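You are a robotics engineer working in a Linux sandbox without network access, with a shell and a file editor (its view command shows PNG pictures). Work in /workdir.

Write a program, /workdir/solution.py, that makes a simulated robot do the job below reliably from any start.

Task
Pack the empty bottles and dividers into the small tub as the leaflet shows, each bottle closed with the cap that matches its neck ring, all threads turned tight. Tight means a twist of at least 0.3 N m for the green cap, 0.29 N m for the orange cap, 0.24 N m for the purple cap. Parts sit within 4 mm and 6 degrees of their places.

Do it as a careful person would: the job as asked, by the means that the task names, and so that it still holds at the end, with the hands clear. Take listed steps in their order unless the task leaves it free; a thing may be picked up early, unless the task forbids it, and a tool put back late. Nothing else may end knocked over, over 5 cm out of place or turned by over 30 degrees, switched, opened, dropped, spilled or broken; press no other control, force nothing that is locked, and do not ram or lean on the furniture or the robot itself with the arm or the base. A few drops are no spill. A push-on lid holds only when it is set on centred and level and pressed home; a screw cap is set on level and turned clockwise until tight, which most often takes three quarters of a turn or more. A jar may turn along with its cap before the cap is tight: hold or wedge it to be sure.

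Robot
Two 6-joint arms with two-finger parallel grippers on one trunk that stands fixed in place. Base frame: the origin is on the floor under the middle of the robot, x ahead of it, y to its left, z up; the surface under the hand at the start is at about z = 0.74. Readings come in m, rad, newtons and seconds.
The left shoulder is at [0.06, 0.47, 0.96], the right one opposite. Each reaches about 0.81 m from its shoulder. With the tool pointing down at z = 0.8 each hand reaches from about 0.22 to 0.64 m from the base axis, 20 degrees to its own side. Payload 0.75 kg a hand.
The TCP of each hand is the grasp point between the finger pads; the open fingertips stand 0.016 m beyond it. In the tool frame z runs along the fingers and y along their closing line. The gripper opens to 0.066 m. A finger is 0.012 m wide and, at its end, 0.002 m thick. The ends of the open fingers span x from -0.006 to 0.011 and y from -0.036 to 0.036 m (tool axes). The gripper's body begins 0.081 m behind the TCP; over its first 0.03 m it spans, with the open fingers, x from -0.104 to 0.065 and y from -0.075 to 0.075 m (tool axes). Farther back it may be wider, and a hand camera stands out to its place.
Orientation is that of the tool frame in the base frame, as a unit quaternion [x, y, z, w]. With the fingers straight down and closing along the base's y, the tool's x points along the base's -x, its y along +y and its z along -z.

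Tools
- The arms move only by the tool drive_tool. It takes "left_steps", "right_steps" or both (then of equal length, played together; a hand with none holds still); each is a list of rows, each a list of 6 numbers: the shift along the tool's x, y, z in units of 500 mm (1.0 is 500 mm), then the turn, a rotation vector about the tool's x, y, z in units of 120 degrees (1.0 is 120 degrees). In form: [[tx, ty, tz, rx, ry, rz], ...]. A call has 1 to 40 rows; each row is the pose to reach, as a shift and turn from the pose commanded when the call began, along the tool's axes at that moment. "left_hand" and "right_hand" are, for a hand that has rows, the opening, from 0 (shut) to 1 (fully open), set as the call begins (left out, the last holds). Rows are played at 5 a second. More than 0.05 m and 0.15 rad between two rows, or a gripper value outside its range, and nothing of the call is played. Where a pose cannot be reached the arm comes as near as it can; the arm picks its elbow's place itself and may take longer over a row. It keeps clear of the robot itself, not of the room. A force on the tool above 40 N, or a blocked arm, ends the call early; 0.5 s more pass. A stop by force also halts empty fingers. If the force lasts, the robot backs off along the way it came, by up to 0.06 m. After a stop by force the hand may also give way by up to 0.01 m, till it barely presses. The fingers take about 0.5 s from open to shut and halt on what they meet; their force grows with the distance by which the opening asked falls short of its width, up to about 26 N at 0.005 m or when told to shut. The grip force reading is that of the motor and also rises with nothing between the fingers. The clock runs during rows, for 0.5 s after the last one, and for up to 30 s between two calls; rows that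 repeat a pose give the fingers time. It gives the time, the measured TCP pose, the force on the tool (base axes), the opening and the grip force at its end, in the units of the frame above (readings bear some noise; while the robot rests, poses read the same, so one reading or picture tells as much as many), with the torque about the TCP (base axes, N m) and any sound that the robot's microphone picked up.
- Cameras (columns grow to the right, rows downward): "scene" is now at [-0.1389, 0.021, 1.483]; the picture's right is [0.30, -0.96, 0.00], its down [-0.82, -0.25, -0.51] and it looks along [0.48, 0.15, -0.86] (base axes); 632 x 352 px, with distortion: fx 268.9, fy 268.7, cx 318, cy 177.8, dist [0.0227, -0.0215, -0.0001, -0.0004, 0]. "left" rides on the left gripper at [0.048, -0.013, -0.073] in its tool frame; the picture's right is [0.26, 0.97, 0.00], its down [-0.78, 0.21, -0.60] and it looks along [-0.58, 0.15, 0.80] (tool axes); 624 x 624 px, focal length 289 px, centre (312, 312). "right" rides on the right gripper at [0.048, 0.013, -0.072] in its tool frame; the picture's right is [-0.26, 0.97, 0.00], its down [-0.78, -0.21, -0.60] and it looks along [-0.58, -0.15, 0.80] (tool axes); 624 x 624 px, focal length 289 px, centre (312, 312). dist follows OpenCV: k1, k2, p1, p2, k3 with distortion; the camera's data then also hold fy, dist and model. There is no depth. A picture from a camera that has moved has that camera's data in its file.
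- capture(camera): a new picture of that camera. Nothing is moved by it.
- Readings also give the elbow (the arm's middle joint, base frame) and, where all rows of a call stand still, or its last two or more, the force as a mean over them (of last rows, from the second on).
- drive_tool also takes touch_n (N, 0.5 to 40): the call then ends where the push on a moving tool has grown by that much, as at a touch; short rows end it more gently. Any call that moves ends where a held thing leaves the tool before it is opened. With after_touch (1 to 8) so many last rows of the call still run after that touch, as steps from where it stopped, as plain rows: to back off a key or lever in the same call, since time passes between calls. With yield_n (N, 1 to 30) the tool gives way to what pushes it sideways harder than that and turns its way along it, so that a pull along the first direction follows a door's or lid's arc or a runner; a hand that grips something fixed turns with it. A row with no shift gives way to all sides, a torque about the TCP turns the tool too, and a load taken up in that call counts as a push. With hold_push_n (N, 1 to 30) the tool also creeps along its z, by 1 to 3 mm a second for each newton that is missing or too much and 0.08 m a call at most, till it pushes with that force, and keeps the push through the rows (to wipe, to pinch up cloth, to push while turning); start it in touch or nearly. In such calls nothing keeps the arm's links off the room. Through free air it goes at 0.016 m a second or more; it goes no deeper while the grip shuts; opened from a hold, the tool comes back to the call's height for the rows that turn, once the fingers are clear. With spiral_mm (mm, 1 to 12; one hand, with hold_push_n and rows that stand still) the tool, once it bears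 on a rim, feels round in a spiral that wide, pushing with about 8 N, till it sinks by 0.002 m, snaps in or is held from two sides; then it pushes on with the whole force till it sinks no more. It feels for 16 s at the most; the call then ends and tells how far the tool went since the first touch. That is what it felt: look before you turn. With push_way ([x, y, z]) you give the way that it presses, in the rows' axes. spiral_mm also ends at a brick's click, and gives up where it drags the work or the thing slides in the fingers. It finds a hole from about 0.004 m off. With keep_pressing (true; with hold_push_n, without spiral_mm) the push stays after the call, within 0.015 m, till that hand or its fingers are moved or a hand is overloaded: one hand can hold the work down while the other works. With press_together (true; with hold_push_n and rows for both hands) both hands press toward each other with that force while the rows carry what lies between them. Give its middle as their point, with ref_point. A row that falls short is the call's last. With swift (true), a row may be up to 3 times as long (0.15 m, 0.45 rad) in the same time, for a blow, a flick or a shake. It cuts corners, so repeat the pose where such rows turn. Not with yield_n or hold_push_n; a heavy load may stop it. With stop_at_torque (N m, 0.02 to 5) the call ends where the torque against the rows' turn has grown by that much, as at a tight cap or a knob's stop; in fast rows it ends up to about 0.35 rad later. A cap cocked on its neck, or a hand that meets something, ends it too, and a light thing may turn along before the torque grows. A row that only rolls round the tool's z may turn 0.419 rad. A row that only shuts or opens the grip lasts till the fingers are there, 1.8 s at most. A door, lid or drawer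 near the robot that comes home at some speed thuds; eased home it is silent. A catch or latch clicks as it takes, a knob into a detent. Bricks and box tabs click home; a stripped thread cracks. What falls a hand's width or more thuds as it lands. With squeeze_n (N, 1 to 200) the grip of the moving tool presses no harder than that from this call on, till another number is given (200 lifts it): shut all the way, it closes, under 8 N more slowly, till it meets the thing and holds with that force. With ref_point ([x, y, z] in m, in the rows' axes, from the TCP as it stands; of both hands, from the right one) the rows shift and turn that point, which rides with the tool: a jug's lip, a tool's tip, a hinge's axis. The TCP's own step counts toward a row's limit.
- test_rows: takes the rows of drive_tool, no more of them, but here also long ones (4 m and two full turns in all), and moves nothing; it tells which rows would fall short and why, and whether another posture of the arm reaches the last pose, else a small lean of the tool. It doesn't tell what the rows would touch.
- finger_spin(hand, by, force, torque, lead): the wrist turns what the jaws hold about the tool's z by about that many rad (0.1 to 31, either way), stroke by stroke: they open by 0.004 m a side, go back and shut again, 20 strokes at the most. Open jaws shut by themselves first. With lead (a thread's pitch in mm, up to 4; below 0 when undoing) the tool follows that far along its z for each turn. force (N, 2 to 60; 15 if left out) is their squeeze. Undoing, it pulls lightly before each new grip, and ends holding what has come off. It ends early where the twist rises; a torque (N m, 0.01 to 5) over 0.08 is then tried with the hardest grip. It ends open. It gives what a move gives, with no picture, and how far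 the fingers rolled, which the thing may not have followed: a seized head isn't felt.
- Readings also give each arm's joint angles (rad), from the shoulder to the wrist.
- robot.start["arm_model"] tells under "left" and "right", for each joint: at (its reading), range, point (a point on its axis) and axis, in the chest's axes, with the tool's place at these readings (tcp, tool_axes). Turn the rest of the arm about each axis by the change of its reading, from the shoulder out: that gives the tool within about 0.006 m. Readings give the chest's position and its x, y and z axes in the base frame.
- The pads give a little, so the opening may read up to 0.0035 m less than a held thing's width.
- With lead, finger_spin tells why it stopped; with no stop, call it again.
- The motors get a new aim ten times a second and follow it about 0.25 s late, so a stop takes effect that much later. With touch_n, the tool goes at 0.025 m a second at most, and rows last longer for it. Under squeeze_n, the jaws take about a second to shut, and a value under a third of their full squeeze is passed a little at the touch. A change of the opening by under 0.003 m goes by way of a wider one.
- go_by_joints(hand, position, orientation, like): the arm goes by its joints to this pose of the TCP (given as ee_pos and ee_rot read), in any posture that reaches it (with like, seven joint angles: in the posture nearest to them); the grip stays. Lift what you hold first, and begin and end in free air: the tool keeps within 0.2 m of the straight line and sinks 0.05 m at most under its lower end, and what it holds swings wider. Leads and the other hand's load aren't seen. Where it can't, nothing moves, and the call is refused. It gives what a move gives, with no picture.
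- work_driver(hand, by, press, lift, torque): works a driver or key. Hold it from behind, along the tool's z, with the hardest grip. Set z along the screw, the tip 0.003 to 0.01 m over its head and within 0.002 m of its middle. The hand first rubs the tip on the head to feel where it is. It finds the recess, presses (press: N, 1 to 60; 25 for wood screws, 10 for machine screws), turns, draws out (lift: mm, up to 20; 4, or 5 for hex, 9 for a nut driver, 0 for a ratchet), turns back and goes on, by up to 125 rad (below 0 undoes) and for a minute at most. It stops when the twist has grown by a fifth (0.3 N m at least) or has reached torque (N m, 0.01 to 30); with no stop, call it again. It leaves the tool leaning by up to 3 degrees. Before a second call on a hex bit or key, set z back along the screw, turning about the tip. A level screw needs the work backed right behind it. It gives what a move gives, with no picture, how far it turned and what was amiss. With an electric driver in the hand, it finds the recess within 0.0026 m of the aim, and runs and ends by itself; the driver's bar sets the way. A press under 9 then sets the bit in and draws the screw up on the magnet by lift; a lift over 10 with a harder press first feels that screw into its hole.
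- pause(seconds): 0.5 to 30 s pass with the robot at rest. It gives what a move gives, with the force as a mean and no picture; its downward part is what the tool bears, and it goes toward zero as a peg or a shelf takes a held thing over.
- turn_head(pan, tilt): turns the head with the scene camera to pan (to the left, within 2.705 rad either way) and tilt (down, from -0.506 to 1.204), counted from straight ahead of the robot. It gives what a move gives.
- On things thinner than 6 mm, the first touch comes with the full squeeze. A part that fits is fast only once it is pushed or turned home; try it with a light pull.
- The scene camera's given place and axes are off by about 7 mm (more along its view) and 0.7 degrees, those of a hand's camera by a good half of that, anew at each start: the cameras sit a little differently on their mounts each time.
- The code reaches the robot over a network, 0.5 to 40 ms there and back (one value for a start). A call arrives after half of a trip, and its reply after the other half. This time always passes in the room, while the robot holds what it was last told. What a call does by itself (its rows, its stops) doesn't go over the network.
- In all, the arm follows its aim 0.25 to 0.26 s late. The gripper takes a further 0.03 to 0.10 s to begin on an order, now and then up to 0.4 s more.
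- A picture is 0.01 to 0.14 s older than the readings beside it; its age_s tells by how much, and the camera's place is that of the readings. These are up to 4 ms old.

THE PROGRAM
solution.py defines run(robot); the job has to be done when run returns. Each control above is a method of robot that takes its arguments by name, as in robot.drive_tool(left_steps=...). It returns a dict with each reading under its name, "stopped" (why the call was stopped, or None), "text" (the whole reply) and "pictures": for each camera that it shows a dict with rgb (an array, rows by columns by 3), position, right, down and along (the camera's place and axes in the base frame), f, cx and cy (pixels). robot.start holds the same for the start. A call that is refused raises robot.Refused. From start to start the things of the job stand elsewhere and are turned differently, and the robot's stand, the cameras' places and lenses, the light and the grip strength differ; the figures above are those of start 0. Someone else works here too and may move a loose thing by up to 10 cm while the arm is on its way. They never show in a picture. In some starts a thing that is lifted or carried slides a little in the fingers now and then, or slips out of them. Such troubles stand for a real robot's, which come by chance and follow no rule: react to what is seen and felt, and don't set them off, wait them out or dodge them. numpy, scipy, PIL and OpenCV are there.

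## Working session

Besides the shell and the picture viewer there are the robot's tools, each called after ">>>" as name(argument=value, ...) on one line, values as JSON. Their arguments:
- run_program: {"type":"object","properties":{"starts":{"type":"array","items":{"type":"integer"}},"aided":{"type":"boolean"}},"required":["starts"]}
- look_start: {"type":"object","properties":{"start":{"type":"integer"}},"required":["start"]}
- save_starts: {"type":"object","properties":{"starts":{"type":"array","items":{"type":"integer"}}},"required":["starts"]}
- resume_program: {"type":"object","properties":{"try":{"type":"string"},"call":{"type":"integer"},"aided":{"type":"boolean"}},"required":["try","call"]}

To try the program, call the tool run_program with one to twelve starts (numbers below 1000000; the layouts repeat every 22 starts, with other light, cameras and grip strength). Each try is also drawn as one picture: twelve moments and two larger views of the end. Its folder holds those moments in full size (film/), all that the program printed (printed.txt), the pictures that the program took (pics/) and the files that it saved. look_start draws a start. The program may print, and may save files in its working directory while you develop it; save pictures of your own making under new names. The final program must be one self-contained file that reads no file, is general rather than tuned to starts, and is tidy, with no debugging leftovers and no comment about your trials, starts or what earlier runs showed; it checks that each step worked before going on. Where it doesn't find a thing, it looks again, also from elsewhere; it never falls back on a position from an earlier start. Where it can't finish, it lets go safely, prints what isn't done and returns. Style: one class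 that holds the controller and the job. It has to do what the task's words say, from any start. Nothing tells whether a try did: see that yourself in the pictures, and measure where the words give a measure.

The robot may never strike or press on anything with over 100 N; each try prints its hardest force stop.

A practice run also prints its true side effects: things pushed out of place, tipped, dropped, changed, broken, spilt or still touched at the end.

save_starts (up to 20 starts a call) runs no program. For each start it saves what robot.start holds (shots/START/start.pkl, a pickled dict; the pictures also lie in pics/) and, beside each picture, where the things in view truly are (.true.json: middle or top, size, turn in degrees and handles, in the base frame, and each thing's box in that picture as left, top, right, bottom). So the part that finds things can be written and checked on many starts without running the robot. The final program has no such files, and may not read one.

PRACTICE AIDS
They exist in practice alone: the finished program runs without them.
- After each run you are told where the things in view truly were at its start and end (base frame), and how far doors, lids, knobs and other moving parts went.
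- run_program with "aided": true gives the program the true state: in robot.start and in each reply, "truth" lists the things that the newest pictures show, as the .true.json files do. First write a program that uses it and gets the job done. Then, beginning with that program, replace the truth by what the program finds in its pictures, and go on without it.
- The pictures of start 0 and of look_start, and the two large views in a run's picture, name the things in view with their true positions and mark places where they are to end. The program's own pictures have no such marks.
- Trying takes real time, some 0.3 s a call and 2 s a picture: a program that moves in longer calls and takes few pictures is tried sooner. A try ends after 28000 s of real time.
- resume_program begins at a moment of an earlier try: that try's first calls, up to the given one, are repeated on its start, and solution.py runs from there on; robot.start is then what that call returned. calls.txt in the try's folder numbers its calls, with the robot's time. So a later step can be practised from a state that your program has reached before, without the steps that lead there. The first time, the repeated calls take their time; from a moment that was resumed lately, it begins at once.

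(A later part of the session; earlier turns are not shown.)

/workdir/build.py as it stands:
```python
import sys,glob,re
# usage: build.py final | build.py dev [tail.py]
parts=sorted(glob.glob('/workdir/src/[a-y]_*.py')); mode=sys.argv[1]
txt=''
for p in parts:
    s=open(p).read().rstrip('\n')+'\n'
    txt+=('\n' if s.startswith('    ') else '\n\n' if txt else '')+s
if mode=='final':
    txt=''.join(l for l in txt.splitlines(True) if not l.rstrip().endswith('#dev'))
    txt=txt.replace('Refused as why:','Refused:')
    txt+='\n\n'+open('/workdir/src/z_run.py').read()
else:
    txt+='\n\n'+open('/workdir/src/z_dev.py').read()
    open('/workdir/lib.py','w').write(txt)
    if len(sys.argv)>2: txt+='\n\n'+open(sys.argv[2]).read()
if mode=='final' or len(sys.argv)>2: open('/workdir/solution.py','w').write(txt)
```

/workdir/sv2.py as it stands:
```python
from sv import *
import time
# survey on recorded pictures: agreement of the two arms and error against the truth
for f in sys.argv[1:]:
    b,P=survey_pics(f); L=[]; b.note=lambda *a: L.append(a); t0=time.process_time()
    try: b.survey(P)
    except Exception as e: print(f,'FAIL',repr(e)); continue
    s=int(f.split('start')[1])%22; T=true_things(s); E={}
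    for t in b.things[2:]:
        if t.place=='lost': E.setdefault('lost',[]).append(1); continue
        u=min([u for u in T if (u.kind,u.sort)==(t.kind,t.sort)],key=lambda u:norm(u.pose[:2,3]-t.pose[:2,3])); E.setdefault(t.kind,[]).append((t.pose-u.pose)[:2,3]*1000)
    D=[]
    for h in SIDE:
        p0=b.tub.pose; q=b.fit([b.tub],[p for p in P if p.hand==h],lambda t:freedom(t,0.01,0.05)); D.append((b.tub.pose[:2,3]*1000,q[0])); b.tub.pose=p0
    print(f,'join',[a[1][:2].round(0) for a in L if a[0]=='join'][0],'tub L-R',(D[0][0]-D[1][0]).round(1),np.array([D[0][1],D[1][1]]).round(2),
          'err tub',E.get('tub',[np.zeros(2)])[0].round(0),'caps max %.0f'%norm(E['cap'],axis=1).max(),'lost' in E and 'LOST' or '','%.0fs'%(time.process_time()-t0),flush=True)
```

```bash
cd /workdir && cat src/k_class.py src/m_motion.py src/n_seeing.py
```

```text
class Packer:
    """The controller of both arms, what is known of the table, and the job."""

    def __init__(self, robot):
        self.robot, self.state = robot, robot.start
        self.random = np.random.default_rng(0)
        self.arm = {hand: SimpleNamespace(offset=np.zeros(6), seat=np.eye(4), mount=np.eye(4),
                                          gain=np.ones(3, np.float32), load=None, held=None) for hand in SIDE}
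        for hand in SIDE:
            self.forget_command(hand)
            self.arm[hand].lens = invert(self.read_pose(hand)) @ camera_pose(robot.start['pictures'][hand])
        self.rack, self.tub = make('rack', 'wooden'), make('tub', 'small')
        self.things = [make('leaflet', 'standing'), self.rack, self.tub]
        self.things += [make('divider', sort) for sort in ('long', 'short', 'short')]
        self.things += [make(kind, colour) for kind in ('bottle', 'cap') for colour in COLUMNS * 2]
        self.edge, self.back = 0.3, 0.7  # x of the table's near edge and of the leaflet's foot
        self.capper = self.holder = self.station = self.bottle_grip = None

    def all(self, kind, **wanted):
        return [thing for thing in self.things
                if thing.kind == kind and all(getattr(thing, key) == value for key, value in wanted.items())]

    def loose(self):
        """The bottles and caps that lie on the table."""
        return self.all('bottle', place='table') + self.all('cap', place='table')

    def free_hands(self):
        return [hand for hand in SIDE if self.arm[hand].held is None]

    def cargo(self, thing):
        """What sits in the thing and moves with it."""
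        return [other for other in self.things if thing is self.tub and other.place == 'tub']

    def solids(self, *skip):
        """The table, what is stored at its back, and the things that no hand holds."""
        fixed = [block(shift(z=TABLE - 0.5), [2, 2, 0.5]), block(shift(self.back + 0.55, 0, TABLE), [0.5, 2, 0.12])]
        things = [thing for thing in self.things if id(thing) not in map(id, skip)]
        return fixed + [solid for thing in things if thing.place not in ('hand', 'lost') for solid in solids_of(thing)]

    def move(self, thing, pose):
        """Notes where a thing is; what sits in it goes along."""
        thing.pose = pose
        for other in self.cargo(thing):
            other.pose = pose @ other.seat
    # ---- Moving the arms ----

    def read_joints(self, hand):
        return np.delete(self.state[hand + '_joint angles'], 2)

    def joints(self, hand):
        return self.read_joints(hand) + self.arm[hand].offset

    def read_pose(self, hand):
        pose = shift(*self.state[hand + '_ee_pos'])
        pose[:3, :3] = Rotation.from_quat(self.state[hand + '_ee_rot']).as_matrix()
        return pose

    def correction(self, hand, read_joints):
        """What turns a pose as the motors read it into the true one."""
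        return forward(hand, read_joints + self.arm[hand].offset) @ invert(forward(hand, read_joints))

    def pose(self, hand):
        return self.correction(hand, self.read_joints(hand)) @ self.read_pose(hand)

    def goal(self, hand):
        return forward(hand, self.arm[hand].aim)

    def width(self, hand):
        return self.state[hand + '_gripper_width']

    def forget_command(self, hand):
        """After a stop both arms go on from about the measured pose."""
        arm = self.arm[hand]
        arm.command, arm.aim, arm.way, arm.extra = self.read_pose(hand), self.joints(hand), np.zeros(6), np.zeros(6)
        arm.in_step = False

    def cut_short(self, hand):
        """Whether the last call ended before it was through."""
        hands = list(SIDE) if self.state['stopped'] else [hand] * ('out of reach' in self.state['text'])
        for side in hands:
            self.forget_command(side)
        return bool(hands)

    def play(self, hand, poses, opening=None, **options):
        """Sends commanded poses as rows; tells whether they all ran."""
        arm, rows = self.arm[hand], []
        for start, end in zip([arm.command] + list(poses), poses):
            step = untwist(invert(start) @ end)
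            most_turn = 0.41 if norm(step[:5]) < 1e-4 else 0.145  # a row that only rolls may turn farther
            rows += list(between(start, end, int(max(norm(step[:3]) / 0.048, norm(step[3:]) / most_turn)) + 1))
        if opening is not None:
            options[hand + '_hand'] = float(np.clip(opening / FULL_OPENING, 0, 1))
        while rows:
            turned = norm(untwist(invert(arm.command) @ np.array(rows[:40]))[:, 3:], axis=1)
            count = int(np.argmax(np.r_[turned, np.pi] > 2.0))
            steps = untwist(invert(arm.command) @ np.array(rows[:count])) / np.repeat([0.5, rad(120)], 3)
            self.state = self.robot.drive_tool(**{hand + '_steps': steps.tolist()}, **options)
            arm.command, rows = rows[count - 1], rows[count:]
            self.trace(hand)  #dev
            if self.cut_short(hand):
                return False
        return True

    def command_for(self, hand, lead=1):
        """The command that brings the arm to its aim; without the lead for friction, the one that keeps it there."""
        arm = self.arm[hand]
        return forward(hand, arm.aim - arm.offset - lag(hand, arm.aim, lead * arm.way) + lead * arm.extra)

    def follow(self, hand, path, rest=(1, 0), **options):
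        """Follows true joint angles row by row, leading each joint by its friction; rest lists the leads at the end."""
        arm, poses = self.arm[hand], []
        arm.aim, arm.way, arm.extra = self.joints(hand), np.zeros(6), np.zeros(6)
        arm.aim += self.wrist_slack(arm.aim, path[0])
        last = arm.aim
        for joints in path:
            moves = abs(joints - last) > 0.0015
            arm.way, last = np.where(moves, np.sign(joints - last), arm.way), np.where(moves, joints, last)
            if not poses:
                poses.append(self.command_for(hand))
            arm.aim = joints
            poses.append(self.command_for(hand))
        return self.play(hand, poses + [self.command_for(hand, lead) for lead in rest], **options)

    @staticmethod
    def wrist_slack(joints, other):
        """The part of the difference that a nearly straight wrist can take up without turning the tool."""
        idle = np.array([0, 0, 0, 1, 0, -1.0])
        return idle * np.clip(idle @ (other - joints) / 2, -0.05, 0.05) * (abs(joints[4]) < 0.3)

    def glide(self, hand, goal, step=0.02, angle=0.1, **options):
        """Moves the tool along a straight line."""
        start, path = self.pose(hand), [self.joints(hand)]
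        way = untwist(invert(start) @ goal)
        for pose in between(start, goal, int(max(norm(way[:3]) / step, norm(way[3:]) / angle)) + 1):
            path.append(nearest_joints(hand, pose, path[-1]))
        return self.follow(hand, path[1:], **options)

    def dip(self, hand, depth):
        """Lowers the tool by the shoulder alone: the other joints stay put, so their friction can't drag it aside."""
        arm, start, poses = self.arm[hand], self.joints(hand)[1], []
        angle = depth / norm((self.pose(hand)[:3, 3] - SHOULDER[hand])[:2])
        arm.way, arm.extra = np.eye(6)[1], np.zeros(6)
        for part, lead in ((0, 1), (1 / 3, 1), (2 / 3, 1), (1, 1), (1, 1), (1, 0)):
            arm.aim = np.where(arm.way, start + part * angle, arm.aim)
            poses.append(self.command_for(hand, lead))
        self.play(hand, poses)

    def miss(self, hand, goal=None, focus=(0, 0, 0)):
        """Shift (of the focus, a point in the tool frame) and turn that are left to the goal."""
        goal, pose = self.goal(hand) if goal is None else goal, self.pose(hand)
        return np.r_[(goal - pose)[:3] @ np.r_[focus, 1], untwist(goal @ invert(pose))[3:]]

    def settle(self, hand, tolerance=0.0012, focus=(0, 0, 0), tries=4):
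        """Nudges the joints that friction has left off their aim."""
        arm, weight = self.arm[hand], np.array([1, 1, 0.6, 0.08, 0.08, 0.08])
        for _ in range(tries):
            error = self.miss(hand, focus=focus) * weight
            if norm(error) < tolerance or norm(error) > 0.03:
                break
            effect = np.array([self.miss(hand, forward(hand, arm.aim + step), focus) * weight - error
                               for step in 0.001 * np.eye(6)]).T / 0.001
            change = np.linalg.solve(effect.T @ effect + 0.02 ** 2 * np.eye(6), effect.T @ error)
            matter = abs(change) * norm(effect, axis=0)
            chosen = matter > min(tolerance / 2, 0.9 * matter.max())
            onward = np.sign(change) == arm.way
            arm.extra = np.where(chosen, np.where(onward, arm.extra + change, -0.3 * change), arm.extra)
            arm.way = np.where(chosen, np.sign(change), arm.way)
            self.play(hand, [self.command_for(hand, lead) for lead in (1, 1, 1, 0)])
        return norm(self.miss(hand, focus=focus) * weight)

    def grip(self, hand, opening, **options):
        """Sets the opening and gives the fingers time; returns the width that they come to."""
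        self.play(hand, [self.arm[hand].command] * 4, opening, **options)
        return self.width(hand)

    def shut(self, hand, force=FULL_SQUEEZE):
        """Shuts the fingers on what is between them; returns its width."""
        return self.grip(hand, 0, squeeze_n=force)

    def swing(self, hand, goal, **options):
        """Moves all joints evenly; a way through the straight wrist is left to go_by_joints."""
        start = self.joints(hand)
        if min(abs(start[4]), abs(goal[4])) > 0.2 and start[4] * goal[4] > 0:
            poses = forward(hand, np.linspace(start, goal, 9))
            steps = untwist(invert(poses[:-1]) @ poses[1:])
            count = int(8 * max(norm(steps[:, :3], axis=1).max() / 0.04, norm(steps[:, 3:], axis=1).max() / 0.14)) + 1
            return self.follow(hand, np.linspace(start, goal, count + 1)[1:], **options)
        if options.get('opening') is not None:
            self.grip(hand, options['opening'])
        stages = np.linspace(start, goal, int(abs(goal - start).max() / 0.9) + 2)[1:]
        return all(self.jump(hand, joints) for joints in stages)

    def jump(self, hand, goal):
        """Goes by the joints; this also pins down the pose that the robot takes as commanded."""
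        arm, start = self.arm[hand], self.joints(hand)
        arm.aim, arm.way, arm.extra = goal, np.sign(goal - start) * (abs(goal - start) > 0.02), np.zeros(6)
        command = self.command_for(hand)
        try:
            self.state = self.robot.go_by_joints(
                hand=hand, position=command[:3, 3].tolist(), like=np.insert(goal - arm.offset, 2, 0).tolist(),
                orientation=Rotation.from_matrix(command[:3, :3]).as_quat().tolist())
        except self.robot.Refused as why:
            self.note('refused', why)  #dev
            return self.follow(hand, np.linspace(start, goal, 13)[1:])
        arm.command, arm.in_step = command, True
        self.trace(hand, 'joints')  #dev
        return not self.cut_short(hand)

    # ---- Planning motions ----

    def arm_solids(self, hand, joints=None):
        elbow, wrist, tip = links(hand, self.joints(hand) if joints is None else joints)
        return [rod(SHOULDER[hand], elbow[:3, 3], 0.04), rod(elbow[:3, 3], wrist[:3, 3], 0.04),
                block(tip @ shift(z=-0.16), [0, 0, 0.07], 0.04), block(tip @ shift(z=-0.09), [0.03, 0.076, 0.016]),
                block(tip @ shift(-0.022, 0, -0.105), [0.082, 0.025, 0.033]),
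                block(tip @ shift(z=-0.055), [0.028, self.width(hand) / 2 + 0.029, 0.02]),
                block(tip @ shift(z=-0.01), [0.016, self.width(hand) / 2 + 0.02, 0.026])]

    def clearance(self, hand, joints, opening, solids, load=None):
        """How near hand, forearm and load come to the solids and to the robot's stand, for each posture."""
        elbow, _, tip = links(hand, joints)
        balls = hand_balls(opening) if load is None else np.vstack([hand_balls(opening), load])
        forearm = carry(elbow, np.outer([0.05, 0.12, 0.19, 0.25], Z))
        points = np.concatenate([carry(tip, balls[:, :3]), forearm], -2)
        stand = [block(shift(*SHOULDER[hand] - 0.1 * Z), [0, 0, 0.17], 0.11), block(shift(), STAND)]
        return (gap(points, solids + stand) - np.r_[balls[:, 3], [0.036] * 4]).min(-1)

    @staticmethod
    def strain(hand, paths):
        """Joints and cost (infinite where out of range) of tool paths (n x steps), for both wrist postures."""
        joints, span = inverse(hand, paths)
        room = np.minimum(joints - JOINT_LOW, JOINT_HIGH - joints).min(-1)
        cost = excess(span, 0.545, 0.02) + excess(0.3, room, 0.15) + excess(0.45, abs(joints[..., 4]), 0.15)
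        cost = np.where((span > REACH) | (room < 0.1) | (abs(joints[..., 4]) < 0.12), np.inf, cost).max(-1)
        if paths.shape[1] > 1:
            cost[abs(np.diff(joints, axis=-2)).max((-1, -2)) > 1.3] = np.inf
        return joints, cost

    def choose(self, hand, paths, cost, opening, solids, load=None, margin=0.002, comfort=0.02, like=None):
        """The best of the tool paths that is in reach and clear, or None."""
        like = self.joints(hand) if like is None else like
        joints, strain = self.strain(hand, paths)
        total = (strain + cost + 0.15 * abs(joints[:, :, 0] - like).sum(-1)).ravel()
        joints, order, best = joints.reshape((-1,) + joints.shape[2:]), np.argsort(total), None
        order = order[np.isfinite(total[order])]
        for batch in np.split(order, range(40, len(order), 40)):
            if not len(batch) or best and total[batch[0]] > best.cost:
                break
            room = self.clearance(hand, joints[batch], opening, solids, load).min(-1)
            rating = np.where(room < margin, np.inf, total[batch] + 6 * excess(comfort, room, comfort))
            k = rating.argmin()
            if rating[k] < (best.cost if best else np.inf):
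                index = batch[k] % len(paths)
                best = SimpleNamespace(hand=hand, index=index, path=paths[index], joints=joints[batch[k]],
                                       cost=rating[k], room=room[k])
        return best

    def route(self, hand, goal, opening, solids):
        """Waypoints in joint space that keep clear on the way to the goal."""
        start, load = self.joints(hand), self.arm[hand].load

        def rate(route):
            way = np.vstack([np.linspace(a, b, int(abs(b - a).max() / 0.07) + 2) for a, b in zip(route, route[1:])])
            room = self.clearance(hand, way, opening, solids, load)
            tips = forward(hand, way)[:, :3, 3]
            wanted = np.minimum.reduce([np.full(len(way), 0.03)] + [
                room[end] - 0.002 + 0.2 * norm(tips - tips[end], axis=1) for end in (0, -1)])
            return min((room - wanted).min(), (REACH + 0.012 - inverse(hand, forward(hand, way))[1]).min())

        def raised(joints, angle):
            return np.clip(joints - angle * np.array([0, 1, -0.5, 0, 0, 0]), JOINT_LOW + 0.1, JOINT_HIGH - 0.1)
< truncated lines 272-383 >
...a sits on the hand from the open fingers, the one thing that all its pictures share."""
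        arm, pictures = self.arm[hand], [picture for picture in pictures if picture.hand == hand]
        blend = SimpleNamespace(**vars(pictures[0]))
        blend.rgb = np.median([picture.rgb for picture in pictures], 0).astype(np.uint8)
        blend.free, blend.other_arm = np.ones_like(blend.free), []
        fingers = make('fingers', hand, 'hand', blend.pose @ invert(arm.lens))
        self.fit([fingers], [blend], lambda _: np.repeat([0.004, 0], 3))
        arm.seat = invert(fingers.pose @ arm.lens) @ blend.pose
        for picture in pictures:
            picture.pose = self.camera(picture)
            picture.free = free_of_fingers(picture, arm.lens @ arm.seat, FULL_OPENING)

    def calibrate(self, pictures):
        """Finds the joints' offsets and the cameras' mounts from the caps, which most pictures show."""
        found = [(picture, *blob) for picture in pictures for blob in cap_blobs(picture)]
        for radius in (0.07, 0.025):
            blobs, sights = [(picture, colour, ray, cap_place(picture, ray)) for picture, colour, ray in found], []
            for colour in COLUMNS * 2:
                places = np.array([blob[3] for blob in blobs if blob[1] == colour]).reshape(-1, 3)
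                if len(places) < 3:
                    continue
                near = places[(norm(places[:, None] - places, axis=-1) < radius).sum(1).argmax()]
                cap = make('cap', colour, 'table', shift(*near))
                seen = [blob[1] == colour and norm(blob[3] - near) < radius for blob in blobs]
                sights += [SimpleNamespace(picture=picture, thing=cap, points=np.zeros((2, 3)), weights=np.ones(2),
                                           planes=unit(np.cross(ray, [X, Y])))
                           for picture, _, ray, _ in itertools.compress(blobs, seen)]
                blobs = [blob for blob, used in zip(blobs, seen) if not used]
            self.adjust(sights, lambda cap: [0.05, 0.05, 0, 0, 0, 0], True, (30, 20, 10, 5, 3, 3))
            for picture in pictures:
                picture.pose = self.camera(picture)

    def balance(self, pictures):
        """Sets each camera's colour gains so that the table is grey."""
        points = np.stack(np.meshgrid(np.arange(0.32, 0.66, 0.01), np.arange(-0.5, 0.5, 0.01), TABLE), -1)[:, :, 0]
        for hand in SIDE:
            colours = np.vstack([colours_at(picture, points)[sample(picture.free, project(picture, points)) > 0]
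                                 for picture in pictures if picture.hand == hand]) + 1
            self.arm[hand].gain /= np.median(colours / colours.mean(1, keepdims=True), 0)

    def blockers(self, thing):
        """What hides the thing; of a bottle, only its body does."""
        others = [other for other in self.things if other is not thing and other.place != 'lost']
        return [solid for other in others for solid in solids_of(other)[:1 if other.kind == 'bottle' else None]]

    def sights(self, things, pictures, reach):
        """What the pictures show of the things; what sits in one of them counts as a part of it."""
        traces = []
        for thing in things:
            for part in [thing] + [part for part in self.cargo(thing) if id(part) not in map(id, things)]:
                solids = self.blockers(part)
                traces += [trace_edges(part, thing, picture, solids) for picture in pictures
                           if norm(part.pose[:3, 3] - picture.pose[:3, 3]) < 0.55]
        return [sight_of(trace, reach) for trace in traces if trace]

    def fit(self, things, pictures, spreads):
        """Lays the things' outlines on the pictures; returns for each how well they show it, from 0 to 1."""
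        for picture in pictures:
            picture.pose = self.camera(picture)
        for thing in things:
            traces = self.sights([thing], pictures, 0.002)
            if traces:
                self.move(thing, thing.pose @ best_shift(traces, spreads(thing), self.random))
        for reach in (0.002, 0.0012):
            sights = self.sights(things, pictures, reach)
            self.adjust(sights, spreads)
        self.last_sights = sights  #dev
        return [quality([sight for sight in sights if sight.thing is thing]) for thing in things]

    def locate(self, thing, view, pictures):
        """Finds a thing that lies somewhere in the view from above; tells whether it did."""
        yaws = {'cap': [0], 'tub': np.arange(0, 180, 3), 'bottle': np.arange(0, 360, 6)}[thing.kind]
        free = gap(view.points * [1, 1, 0] + (TABLE + 0.008) * Z, self.solids(thing, *self.cargo(thing))[2:]) > 0.006
        before, best, starts = thing.pose, (0.8 * SURE[thing.kind], thing.pose), []
        for place in search(thing.kind, thing.sort, view, rad(yaws), free):
            pose = resting(thing.kind, place)
            if thing.kind == 'bottle':
                starts += [pose, pose @ flat(sum(LABELS[thing.sort][1:]), 0, np.pi)]
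            else:
                starts.append(pose @ turn(2, np.pi * (before is not None and pose[:3, 0] @ before[:3, 0] < 0)))
        for pose in starts:
            self.move(thing, pose)
            near = sorted(pictures, key=lambda picture: norm(picture.pose[:2, 3] - pose[:2, 3]))[:8]
            shown, = self.fit([thing], near, lambda thing: freedom(thing, 0.007, 0.06))
            self.note('candidate', thing.kind, thing.sort, place_of(pose), 0.0, shown)  #dev
            if shown > best[0]:
                best = shown, thing.pose
            if shown > SURE[thing.kind]:
                break
        self.move(thing, best[1])
        return thing.pose is not before

    def spot(self, thing, pictures):
        """Finds a thing about where it was, a loaded tub also if it has clearly turned; tells whether it did."""
        before = found = thing.pose
        for angle in (0, 0.1, -0.1, 0.25, -0.25, 0.4, -0.4) if self.cargo(thing) else (0,):
            self.move(thing, before @ turn(2, angle))
            shown, = self.fit([thing], pictures, lambda thing: freedom(thing, 0.008 if angle else 0.004, 0.04))
            self.tell(thing, 'spot', shown, untwist(invert(before) @ thing.pose) * 1000)  #dev
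            if shown > SURE[thing.kind] + 0.25:
                return True
            if shown > SURE[thing.kind] and not angle:
                found = thing.pose
        self.move(thing, found)
        return found is not before

    def look_around(self, point):
        """Pictures of a point from several sides, by the nearer free hand."""
        hand, pictures = min(self.free_hands(), key=lambda hand: norm(point - SHOULDER[hand])), []
        self.park(OTHER[hand])
        for toward in heading(point - SHOULDER[hand]) + np.array([-1.2, 0, 1.2]):
            view = self.choose_view(hand, point, 0.3, rad(30), toward)
            if view is not None:
                self.travel(hand, view, FULL_OPENING)
                pictures.append(self.snap(hand))
        return pictures

    def find_again(self, thing):
        """Looks for a thing from other places: round where it last was, then over the whole table."""
        self.note('find again', thing.kind, thing.sort, thing.place)  #dev
        loose, pictures = self.tub if thing.place == 'tub' else thing, []
        if thing.pose is not None:
            if thing.place == 'lost':
                thing.pose = resting(thing.kind, place_of(thing.pose))
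            pictures = self.look_around(thing.pose[:3, 3])
        found = bool(pictures) and self.spot(loose, pictures)
        if not found and loose.kind != 'divider':
            height = TABLE + VIEW_HEIGHT[loose.kind]
            if pictures:
                found = self.locate(loose, top_view(pictures, height, loose.pose[:2, 3], (0.24, 0.24)), pictures)
            if not found:
                pictures = self.survey_pictures(rise=0.03)
                found = self.locate(loose, top_view(pictures, height), pictures)
        if not found or loose is not thing and not self.spot(thing, pictures):
            raise RuntimeError('the %s %s is nowhere to be seen' % (thing.sort, thing.kind))
        if thing.place == 'lost':
            thing.place = 'table'

    def look_at(self, thing, hand):
        """Checks where a thing is, which someone may have moved; tells whether it is still about where it was."""
        before, joints, opening = thing.pose, self.arm[hand].aim, self.width(hand)
        seen = self.spot(thing, [self.snap(hand)]) or thing.place == 'hand'
        if not seen:
            self.find_again(thing)
        stayed = distance(before, thing.pose) < 0.015
        if stayed and not seen:
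            self.park(OTHER[hand])
            self.travel(hand, joints, opening)
        return stayed

    def check_hold(self, hand, pictures, *bases, doubt=1.0):
        """Measures how the thing sits in the fingers, and where the base is that it goes on; False if it is gone."""
        arm = self.arm[hand]
        if not self.holds(hand):
            return False
        thing = arm.held
        best = 0.8 * SURE[thing.kind], thing.pose
        hold = squared(arm.hold, arm.grasp) if thing.kind == 'divider' else arm.hold
        for pivot, slide in SLIPS[:1 if thing.kind == 'cap' else None]:
            thing.pose = self.pose(hand) @ shift(z=slide) @ turn(1, pivot) @ hold
            shown = self.fit([thing, *bases], pictures,
                             lambda other: doubt * HELD[thing.kind] if other is thing else freedom(other, 0.002, 0.01))
            self.tell(thing, 'held', pivot, slide, shown, untwist(invert(self.pose(hand)) @ thing.pose @ invert(arm.hold)) * 1000)  #dev
            if shown[0] > best[0]:
                best = shown[0], thing.pose
            if shown[0] > SURE[thing.kind] + 0.1:
                break
        self.set_held(hand, thing, invert(self.pose(hand)) @ best[1])
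        return self.holds(hand)

    def survey_pictures(self, rise=0.0):
        """Pictures of the whole table, by each free hand in turn."""
        pictures = []
        for hand in sorted(SIDE, key=lambda hand: -abs(self.pose(hand)[1, 3])):
            self.park(hand)
        for hand in self.free_hands():
            for view in SURVEY * [1, SIDE[hand], 1, SIDE[hand], 1, SIDE[hand]]:
                self.travel(hand, inverse(hand, shift(*view[:3] + rise * Z) @ tool(*rad(view[3:])))[0][0], FULL_OPENING)
                pictures.append(self.snap(hand))
            self.park(hand)
        return pictures

    def find_rack(self, pictures):
        """Finds the rack by the dividers that stand in it; returns their middle."""
        view, dividers = top_view(pictures, TABLE + VIEW_HEIGHT['tub'], (0.42, 0), (0.26, 0.4)), self.all('divider')
        places = search('rack', '', view, rad(np.arange(0, 360, 4)), True)
        if not places:
            raise RuntimeError('the rack is not to be seen')
        self.rack.place, self.rack.pose = 'table', resting('rack', places[0])
        for divider, slot in zip(dividers, (1, 0, -1)):
            divider.place = 'rack'
            divider.pose = self.rack.pose @ shift(0, slot * RACK_PITCH, RACK_FLOOR + DIVIDER_HEIGHT / 2)
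        self.fit(dividers, pictures, lambda divider: np.array([0.006, 0.004, 0, 0, 0, 0.03]))
        return np.mean([divider.pose[:3, 3] for divider in dividers], 0)

    def join_arms(self, pictures):
        """Turns the arms about their waists until both see the rack in one place; they may have no cap in common."""
        places = [self.find_rack([picture for picture in pictures if picture.hand == hand]) for hand in SIDE]
        levers = np.array([np.cross(Z, place - SHOULDER[hand]) for hand, place in zip(SIDE, places)])
        self.note('join', (places[0] - places[1]) * 1000)  #dev
        for hand, angle in zip(SIDE, np.linalg.solve(levers.T[:2], (places[0] - places[1])[:2])):
            self.arm[hand].offset[0] += angle
        for picture in pictures:
            picture.pose = self.camera(picture)

    def survey(self, pictures):
        """Finds everything on the table, and calibrates the arms on it."""
        for hand in SIDE:
            self.seat_camera(hand, pictures)
        self.balance(pictures)
        self.calibrate(pictures)
        self.join_arms(pictures)
        self.find_rack(pictures)
        views = {kind: top_view(pictures, TABLE + height) for kind, height in VIEW_HEIGHT.items()}
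        low = views['cap']
        x, y = low.points[..., 0], low.points[..., 1]
        steps = np.median(abs(np.diff(low.light, axis=0))[:, abs(y[0]) < 0.4], 1)
        self.edge = x[np.argmax(steps * (abs(x[1:, 0] - 0.27) < 0.075)), 0]
        behind = (abs(x - self.edge - 0.48) < 0.1) & (abs(y) < 0.25)
        foot = search('leaflet', '', low, rad(np.arange(-20, 21, 2)), behind)
        if not foot:
            raise RuntimeError('the leaflet is not to be seen')
        leaflet, = self.all('leaflet')
        leaflet.place, leaflet.pose, self.back = 'table', resting('leaflet', foot[0]), foot[0][0]
        for thing in self.things:
            if thing.place == 'lost' and self.locate(thing, views[thing.kind], pictures):
                thing.place = 'table'
        found = [thing for thing in self.things[2:] if thing.place != 'lost']
        for reach in (0.004, 0.002, 0.0012):
            sights = self.sights(found, pictures, reach)
            self.adjust(sights, lambda thing: freedom(thing, 0.01, 0.05), calibrate=True)
        poses = np.array([divider.pose for divider in self.all('divider')])
        self.rack.pose = flat(*poses[:, :2, 3].mean(0), heading(poses[0, :3, 0]), TABLE)
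        self.last_sights = sights  #dev

    def choose_view(self, hand, point, distance, slant, toward=None, others=None):
        """Joint angles from which the hand's camera sees the point, or None.

        It should look down at this slant from the vertical and, if given, toward this heading.
        """
        lens = self.arm[hand].lens
        yaw, pitch, roll, far = grid(rad(np.arange(0, 360, 15)), rad(np.arange(0, 101, 10)), [0, np.pi], [1, 1.2, 1.45])
        poses = tool(yaw, pitch, roll)
        ray = poses[:, :3, :3] @ lens[:3, :3] @ [0, -0.25, 0.968]
        poses[:, :3, 3] = point - distance * far[:, None] * ray - poses[:, :3, :3] @ lens[:3, 3]
        cost = ((np.arccos(-ray[:, 2]) - slant) / 0.2) ** 2 + 6 * (far - 1)
        if toward is not None:
            cost += (np.sin(slant) * wrap(heading(ray) - toward) / 0.25) ** 2
        others = self.arm_solids(OTHER[hand]) if others is None else others
        sight = point - distance * far[:, None, None] * np.linspace(0.15, 1, 12)[:, None] * ray[:, None]
        cost += excess(0.04, gap(sight, others).min(1), 0.015)
        view = self.choose(hand, poses[:, None], cost, FULL_OPENING, self.solids() + others, margin=0.025, comfort=0.05)
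        return view and view.joints[0]
```

```bash
cd /workdir && head -20 v/pa.txt | cut -c1-160; grep -c calls v/pa.txt v/pb.txt; grep -i -E "error|Traceback|fail" v/pa.txt v/pb.txt | head; sed -i "s/'rack q',np.array(\[min(a\[2\]) for a in L if a\[0\]=='rack'\]).round(2),//" sv2.py; ls runs | grep '^033' | tr '\n' ' '; F=($(ls runs | grep '^033.*start')); (OMP_NUM_THREADS=1 timeout 500 python3 sv2.py ${F[@]:0:3} > v/sa.txt 2>&1 & OMP_NUM_THREADS=1 timeout 500 python3 sv2.py ${F[@]:6:3} > v/sb.txt 2>&1; wait); cat v/sa.txt v/sb.txt | cut -c1-200
```

```text
  asides 11 drags 1 [] holds 3.9
0 right [ 0.38   -0.175   0.4538] calls 512 t 1094 cpu 11 
  asides 11 drags 2 [] holds 2.4
1 right [ 0.42   -0.2     0.4538] calls 526 t 1122 cpu 12 
  asides 10 drags 1 [] holds 3.8
2 right [ 0.385  -0.175   0.4538] calls 479 t 1047 cpu 9 
  asides 10 drags 1 [] holds 3.4
3 left [0.39   0.175  2.6878] calls 474 t 1021 cpu 9 
  asides 10 drags 1 [] holds 3.9
4 left [0.38   0.175  2.6878] calls 482 t 1044 cpu 8 
  asides 11 drags 1 ["3 -0.0 ['close_bottle', 'hold_bottle', 'hold_bottle']", "3 -0.0 ['bring_tub', 'steer_tub', 'park']", "3 -0.0 ['close_bottle', 'hold_bottle
5 right [ 0.41   -0.195   0.5061] calls 517 t 1118 cpu 19 
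  asides 11 drags 2 [] holds 3.9
6 left [0.38   0.175  2.6878] calls 505 t 1084 cpu 11 
  asides 9 drags 1 [] holds 3.9
7 left [0.38   0.18   2.6878] calls 465 t 1002 cpu 8 
  asides 10 drags 1 [] holds 3.8
8 left [0.385  0.175  2.6878] calls 482 t 1025 cpu 9 
  asides 9 drags 1 [] holds 3.9
9 right [ 0.38   -0.175   0.4538] calls 469 t 1014 cpu 8 
v/pa.txt:11
v/pb.txt:11
033_start66 033_start69 033_start71 033_start72 033_start73 033_start74 033_start75 033_start77 033_start78 033_start81 033_start84 033_start87 033_start66 join [ 1. -0.] tub L-R [ 0.7 -0.7] [0.93 0.9 ] err tub [ 3. -2.] caps max 6  20s
033_start69 join [-1. -2.] tub L-R [-0.2 -0.2] [0.87 0.93] err tub [-1. -5.] caps max 7  19s
033_start71 join [-5.  3.] tub L-R [-1.  -2.3] [0.93 0.95] err tub [-3. -1.] caps max 5  21s
033_start75 join [1. 0.] tub L-R [-0.8 -0.4] [0.95 0.93] err tub [-1. -2.] caps max 2  28s
033_start77 join [-0.  2.] tub L-R [-0.1 -1.2] [0.97 0.95] err tub [ 1. -5.] caps max 7  21s
033_start78 join [1. 1.] tub L-R [-0.2 -1.1] [0.94 0.91] err tub [-2.  3.] caps max 4  21s
```

```bash
cd /workdir && cat src/t_caps.py src/u_finish.py src/z_run.py t/full.py
```

```text
    # ---- Caps ----

    def plan_cap(self, cap, bottle):
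        """The capping hand comes straight down, its wrist wound back for a long clockwise stroke."""
        hand, grasps = self.capper, cap_grasps([0])
        targets = shift(*mouth(bottle)) @ turn(2, rad(np.arange(0, 360, 15)))
        wound = -SIDE[hand] * inverse(hand, targets @ grasps.poses[0, 0])[0][0, :, 5]
        return self.plan_carry([hand], cap, grasps, targets, 4 * abs(wound + 2.5), [0.035 * Z])

    def pick_up_cap(self, bottle):
        """Takes a cap for the bottle; one that lies out of reach is passed on by way of the table."""
        for cap in self.all('cap', sort=bottle.sort, place='lost'):
            self.find_again(cap)
        cap = min(self.all('cap', sort=bottle.sort, place='table'),
                  key=lambda cap: norm(cap.pose[:3, 3] - SHOULDER[self.capper]))
        plan = self.plan_cap(cap, bottle)
        for hand in (self.owner(cap), self.capper):
            if plan is None or plan.pick.cost > 9:
                self.put_aside(cap, self.station_room(), self.capper, hand)
                plan = self.plan_cap(cap, bottle)
        return plan if plan and self.take(plan) and self.bring_over(plan) else None

    def plan_hold(self, bottle):
        """The holding arm comes from its own side, just over the dividers."""
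        inward = heading(-self.row_of(self.holder) * self.tub.pose[:3, 1])
        yaw, pitch = grid(rad(np.arange(-12, 13, 3)), rad([70, 74, 78, 82]))
        poses = shift(*mouth(bottle)[:2], TABLE + WAIST) @ tool(inward + yaw, pitch, np.pi) @ shift(z=-0.007)
        paths = shift(z=np.array([0.02, 0, 0])) @ poses[:, None] @ shift(z=np.array([-0.062, -0.04, 0]))
        return self.choose(self.holder, paths, (yaw / 0.07) ** 2 + ((pitch - rad(78)) / 0.1) ** 2, 0.062,
                           self.solids(*self.all('bottle', place='tub')), margin=0.0, comfort=0.01)

    def hold_bottle(self, bottle):
        """The holding arm grips the bottle's body and keeps it down on the tub's floor; tells whether it has it."""
        hand, before, hold = self.holder, mouth(bottle), self.plan_hold(bottle)
        if hold is None:
            return False
        self.travel(hand, hold.joints[0], 0.062)
        if not self.look_at(bottle, hand):
            return False
        _, near, there = shift(*mouth(bottle) - before) @ hold.path
        self.glide(hand, near)
        if not self.in_place(hand):
            return False
        self.glide(hand, there, step=0.012)
        got, self.bottle_grip = self.shut(hand), self.pose(hand)
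        self.tell(bottle, 'hold', got, self.miss(hand) * 1000, hold.cost, hold.room, self.pose(hand)[2, 3])  #dev
        if not 0.047 < got < 0.059:
            return False
        self.arm[hand].aim = self.joints(hand)
        self.dip(hand, 0.005)
        bottle.pose = self.tub.pose @ bottle.seat  # from the side, its distance does not show well
        return True

    def lift_of_bottle(self):
        """How far the bottle in the holding hand has been drawn up from the tub's floor."""
        return max(self.pose(self.holder)[2, 3] - self.bottle_grip[2, 3], 0)

    def free_bottle(self):
        """The holding hand lets go, after it has set a bottle down that the other hand drew up with it."""
        hand = self.holder
        if self.bottle_grip is not None:
            self.note('free', self.lift_of_bottle())  #dev
            if self.lift_of_bottle() > 0.008:
                self.glide(hand, self.bottle_grip, step=0.008)
            self.bottle_grip = None
            self.grip(hand, 0.062)
            self.glide(hand, shift(z=0.01) @ self.pose(hand) @ shift(z=-0.062), step=0.012)

    def aim_cap(self, plan, bottle, aside):
        """Brings the held cap just over the neck; returns the tool's pose for setting it on, None if either is gone.

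        It steers by the camera of the capping hand alone, which sees both the cap and the neck's ring.
        """
        hand, arm, goal = self.capper, self.arm[self.capper], None
        for _ in range(6):
            pictures = [self.snap(hand)]
            bottle.pose = shift(z=TABLE + FLOOR + BOTTLE_HALF + self.lift_of_bottle() - bottle.pose[2, 3]) @ bottle.pose
            if not self.spot(bottle, pictures):
                goal = None
                self.glide(hand, plan.put.path[0])
                continue
            close = self.pose(hand)[2, 3] < plan.put.path[0, 2, 3] - 0.01  # there the ring can pass for the cap's edge
            if not self.check_hold(hand, pictures, bottle, doubt=0.3 if close else 1):
                return None
            goal = shift(*mouth(bottle) - plan.target[:3, 3]) @ plan.target @ invert(arm.hold) @ shift(*aside)
            miss = self.miss(hand, goal)
            self.tell(arm.held, 'cap hover', miss * 1000, untwist(arm.hold @ plan.grasp)[:3] * 1000)  #dev
            if norm(miss[:2]) < 0.0006 and miss[2] > -0.016:
                break
            self.glide(hand, shift(z=0.012) @ goal)
            self.settle(hand, 0.0005)
        return goal

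    def set_cap(self, plan, bottle):
        """Sets the held cap level on the neck; tells whether it has sunk onto the start of the thread."""
        hand, arm = self.capper, self.arm[self.capper]
        if distance(self.pose(hand), plan.put.path[0]) > 0.012:
            self.bring_over(plan)
        for aside in FEEL:
            goal = self.aim_cap(plan, bottle, aside)
            if goal is None:
                break
            self.dip(hand, -self.miss(hand, goal)[2] - 0.002)
            self.note('lower', 0.002, self.miss(hand, goal) * 1000)  #dev
            if self.miss(hand, goal)[2] > -0.005:
                self.glide(hand, shift(z=-0.003) @ goal, rest=(1,))
            self.tell(arm.held, 'cap down', self.miss(hand, goal) * 1000, self.yaws())  #dev
            if self.miss(hand, goal)[2] > -0.0035:
                return distance(arm.hold, invert(plan.grasp)) < 0.003 or self.regrip(bottle)
            self.glide(hand, shift(z=0.012) @ goal)
        self.glide(hand, shift(z=0.025) @ self.pose(hand))
        return False

    def wrist(self):
        """How far the capping hand is turned clockwise."""
        return -SIDE[self.capper] * self.joints(self.capper)[5]

    def roll(self, angle, sink=0.0, step=0.3, **options):
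        """Turns the capping hand about its own axis (clockwise, seen from above) and follows a thread down."""
        hand, count = self.capper, int(abs(angle) / step) + 1
        part = np.arange(1, count + 1) / count
        done = self.play(hand, self.arm[hand].command @ turn(2, angle * part) @ shift(z=sink * part), **options)
        self.arm[hand].aim = self.joints(hand)
        return done

    def regrip(self, bottle, wound=-2.5):
        """Takes a new, square grip of the cap on the bottle, with the wrist wound so; tells whether it has it."""
        hand, arm = self.capper, self.arm[self.capper]
        centre = (self.pose(hand) @ arm.hold)[:3, 3]
        self.grip(hand, 0.04)
        self.glide(hand, shift(*centre[:2], mouth(bottle)[2] + 0.009) @ tool(heading(-self.pose(hand)[:3, 0])))
        self.roll(wound - self.wrist(), step=0.4)
        got = self.shut(hand)
        self.note('regrip', got, self.pose(hand)[:3, 3])  #dev
        self.set_held(hand, arm.held, invert(cap_grasps([0]).poses[0, 0]))
        return self.holds(hand) and abs(got - arm.held_width) < 0.002

    def tighten(self, wanted):
        """Turns on in small steps; returns the greatest twist, less the wrist's own friction."""
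        hand, most = self.capper, 0.0
        for _ in range(20):
            self.roll(rad(1.5))
            first = self.state[hand + '_ft_torque'][2]
            self.play(hand, [self.arm[hand].command] * 2)
            most = max(most, (first + self.state[hand + '_ft_torque'][2]) / 2 - 0.05)
            self.note('tighten', first, self.state[hand + '_ft_torque'][2], self.state[self.holder + '_ft_torque'][2], self.width(self.holder), self.yaws())  #dev
            if most > wanted or self.wrist() > 2.9:
                break
        return most

    def screw(self, cap, bottle):
        """Turns the cap stroke by stroke until it is tight; one that jams early or never takes is taken off again."""
        turned = 0.0
        for stroke in range(5):
            if stroke and not self.regrip(bottle):
                break
            start = self.wrist()
            free = self.roll(2.7 - start, 0.002, 0.1 if stroke else 0.25, stop_at_torque=0.14)
            turned += self.wrist() - start
            self.tell(cap, 'stroke', np.degrees(turned), free, self.pose(self.capper)[:3, 3], self.yaws())  #dev
            if turned > rad(850) or not free and turned < rad(200):
                break
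            if not free:
                cap.twist = max(cap.twist, self.tighten(TIGHT[cap.sort] + 0.1))
            if cap.twist > TIGHT[cap.sort] + 0.04:
                break
        if cap.twist < TIGHT[cap.sort] / 2:
            self.unscrew(bottle, min(turned, rad(450)))
            return False
        self.let_go(self.capper, 0.042, 'tub')
        cap.seat = shift(*bottle.seat[:3, 3] + (BOTTLE_HALF - 0.004) * Z)
        cap.place, cap.pose = 'tub', self.tub.pose @ cap.seat
        self.tell(cap, 'closed', cap.twist)  #dev
        return True

    def unscrew(self, bottle, angle):
        """Turns the held cap back by that much and lifts it off."""
        for stroke in range(3):
            if stroke and self.holds(self.capper):
                self.regrip(bottle, 2.5)
            part = min(angle + 0.2, self.wrist() + 2.7)
            self.roll(-part, -0.0004 * part, 0.2)
            angle -= part
            if angle < 0:
                break
        self.glide(self.capper, shift(z=0.04) @ self.pose(self.capper), step=0.008)

    def close_bottle(self, colour):
        """Screws a cap onto the bottle in the holding arm's row, while that arm keeps the bottle from turning."""
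        for attempt in range(6):
            if attempt:
                self.find_again(self.tub)
            self.bring_tub(slack=15 - 4 * attempt)
            bottle = self.in_cell(colour, self.row_of(self.holder))
            plan = self.plan_hold(bottle) and self.pick_up_cap(bottle)
            if plan is None:
                continue
            closed = self.hold_bottle(bottle) and self.set_cap(plan, bottle) and self.screw(plan.thing, bottle)
            self.free_bottle()
            if closed:
                return
            self.lay_back(plan)
        raise RuntimeError('a bottle could not be closed with its %s cap' % colour)

    def close_bottles(self):
        """The holding arm reaches only the nearer row, so the tub is turned round for the other one."""
        for turns in (0, 1):
            self.bring_tub(turns)
            for colour in COLUMNS:
                self.close_bottle(colour)
                self.checkpoint('cap%d%s' % (turns, colour))  #dev
    # ---- The last check ----

    def inspect(self):
        """Looks at the packed tub from several sides; returns each cap that shows and its way to its cell's middle."""
        point, pictures, caps = self.tub.pose[:3, 3] + 0.11 * Z, [], self.all('cap', place='tub')
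        for hand, turns in ((self.holder, [-0.7, 0.7]), (self.capper, [-1.3, 0, 1.3])):
            self.park(OTHER[hand])
            for toward in heading(point - SHOULDER[hand]) + np.array(turns):
                view = self.choose_view(hand, point, 0.25, rad(35), toward)
                if view is not None:
                    self.travel(hand, view, FULL_OPENING)
                    pictures.append(self.snap(hand))
        if not self.spot(self.tub, pictures):
            self.find_again(self.tub)
        shown = self.fit([self.tub] + caps, pictures,
                         lambda thing: SETTLED if thing is self.tub else [0.003, 0.003, 0.001, 0, 0, 0])
        ways = []
        for cap, share in zip(caps, shown[1:]):
            self.tell(cap, 'inspect', share, (invert(self.tub.pose) @ cap.pose - cap.seat)[:3, 3] * 1000)  #dev
            if share > 0.55:
                ways.append((cap, (self.tub.pose @ cap.seat - cap.pose)[:3, 3] * [1, 1, 0]))
        return ways

    def shift_bottle(self, cap, way):
        """Lifts a bottle a little by its cap and sets it down this much farther."""
        hand, grasps = self.capper, cap_grasps([0])
        solids = [solid for other in self.all('cap', place='tub') if other is not cap for solid in solids_of(other)]
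        grasp = self.choose(hand, above(cap.pose @ grasps.poses[0], 0.05, 0), 0, 0.042, solids)
        if grasp is None:
            return
        self.travel(hand, grasp.joints[0], 0.042)
        if not self.look_at(cap, hand):
            return
        goal = cap.pose @ grasps.poses[0, grasp.index]
        self.glide(hand, goal, step=0.012)
        self.settle(hand, 0.0008)
        if grasps.width[0] < self.shut(hand, LIGHT_SQUEEZE) < grasps.width[1]:
            end = shift(*way) @ self.pose(hand)
            self.glide(hand, shift(z=0.004) @ end, step=0.003)
            self.settle(hand, 0.0006, (0, 0, 0.15))
            self.glide(hand, end, step=0.003)
            self.tell(cap, 'shifted', self.miss(hand) * 1000)  #dev
            cap.pose = shift(*way) @ cap.pose
        low = self.pose(hand)
        self.grip(hand, 0.046)
        self.glide(hand, shift(z=0.05) @ low)
        self.left_behind(hand, cap, low)

    def centre_bottles(self):
        """Bottles have play in their cells: sets those off the middle right; tells whether all are seen there."""
        for limit in (0.002, 0.0024, 0.0026, 0.003, 0.004):
            ways = self.inspect()
            astray = [(cap, way) for cap, way in ways if norm(way) > limit]
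            if not astray and len(ways) == 6:
                return True
            for cap, way in astray:
                self.shift_bottle(cap, way)
        return False

    # ---- The job ----

    def do_job(self):
        try:
            self.survey(self.survey_pictures())
        except RuntimeError:
            self.survey(self.survey_pictures(rise=0.03))
        for thing in self.things:
            if thing.place == 'lost':
                self.find_again(thing)
        self.choose_sides()
        self.checkpoint('survey')  #dev
        self.pack_dividers()
        self.checkpoint('dividers')  #dev
        self.pack_bottles()
        self.checkpoint('bottles')  #dev
        self.close_bottles()
        if not self.centre_bottles():
            print('Not done: a bottle is not seen within 4 mm of the middle of its cell.')

    def give_up(self):
        """Lays down what the hands hold, where there is most room."""
        for hand, arm in self.arm.items():
            if self.holds(hand):
                spots = np.stack(grid(np.arange(self.edge + 0.1, self.back - 0.1, 0.02),
                                      SIDE[hand] * np.arange(0.1, 0.5, 0.02), TABLE + 0.02), -1)
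                spots = spots[norm((spots - SHOULDER[hand])[:, :2], axis=1) < 0.48]
                pose = shift(*spots[gap(spots, self.solids()[1:]).argmax()]) @ tool(0)
                lowest = min(*carry(pose, arm.load[:, :3])[:, 2] - arm.load[:, 3], pose[2, 3] - 0.016)
                pose = shift(z=TABLE - lowest) @ pose
                self.travel(hand, inverse(hand, shift(z=0.12) @ pose)[0][0])
                self.glide(hand, pose, step=0.012)
                self.let_go(hand, FULL_OPENING)

    def report(self):
        """Prints what isn't done."""
        for thing in self.things:
            if thing.kind in ('divider', 'bottle', 'cap') and thing.place != 'tub':
                print('Not done: one %s %s is not in its place.' % (thing.sort, thing.kind))
            elif thing.kind == 'cap' and thing.twist < TIGHT[thing.sort]:
                print('Not done: one %s cap is not tight.' % thing.sort)

    def run(self):
        try:
            self.do_job()
        except Exception as trouble:  # whatever it is, the hands have to let go
            print('Stopped early: %s.' % trouble)
            self.note(traceback.format_exc())  #dev
            for step in (self.free_bottle, self.give_up):
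                with contextlib.suppress(RuntimeError, self.robot.Refused):
                    step()
        for hand in SIDE:
            with contextlib.suppress(RuntimeError, self.robot.Refused):
                self.park(hand)
        self.report()
def run(robot):
    Packer(robot).run()
def run(robot): dev_run(robot,Dev,lambda b:b.run())
```

```bash
cd /workdir && python3 build.py final && python3 lint.py solution.py; python3 -c "import solution; print(solution.run)"; wc -l solution.py; grep -n -E "#dev|self\.note|self\.tell|self\.trace|checkpoint|truth|traceback|open\(" solution.py | head; cp solution.py v/final_034.py; rm -rf v/src_034; cp -r src v/src_034
```

```text
once: ['__init__']
no doc: ['invert', 'untwist', 'wrap', 'heading', 'forward', 'nearest_joints', 'rod', 'mouth', 'solids_of', 'placed_balls', 'body_grasps', 'neck_grasps', 'cap_grasps', 'camera_pose', 'unit', 'project', 'colours_at', 'corners', 'run', 'at', 'inside', 'around', 'disc', 'bottle', 'label', 'rim', 'dividers', 'sheet', '__init__', 'all', 'free_hands', 'read_joints', 'joints', 'read_pose', 'pose', 'goal', 'width', 'arm_solids', 'park', 'camera', 'pack_dividers', 'pack_bottles', 'do_job', 'run', 'rate', 'raised', 'opened', 'path']
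undefined: set()
<function run at 0x7fa55a1d2d40>
2132 solution.py
```

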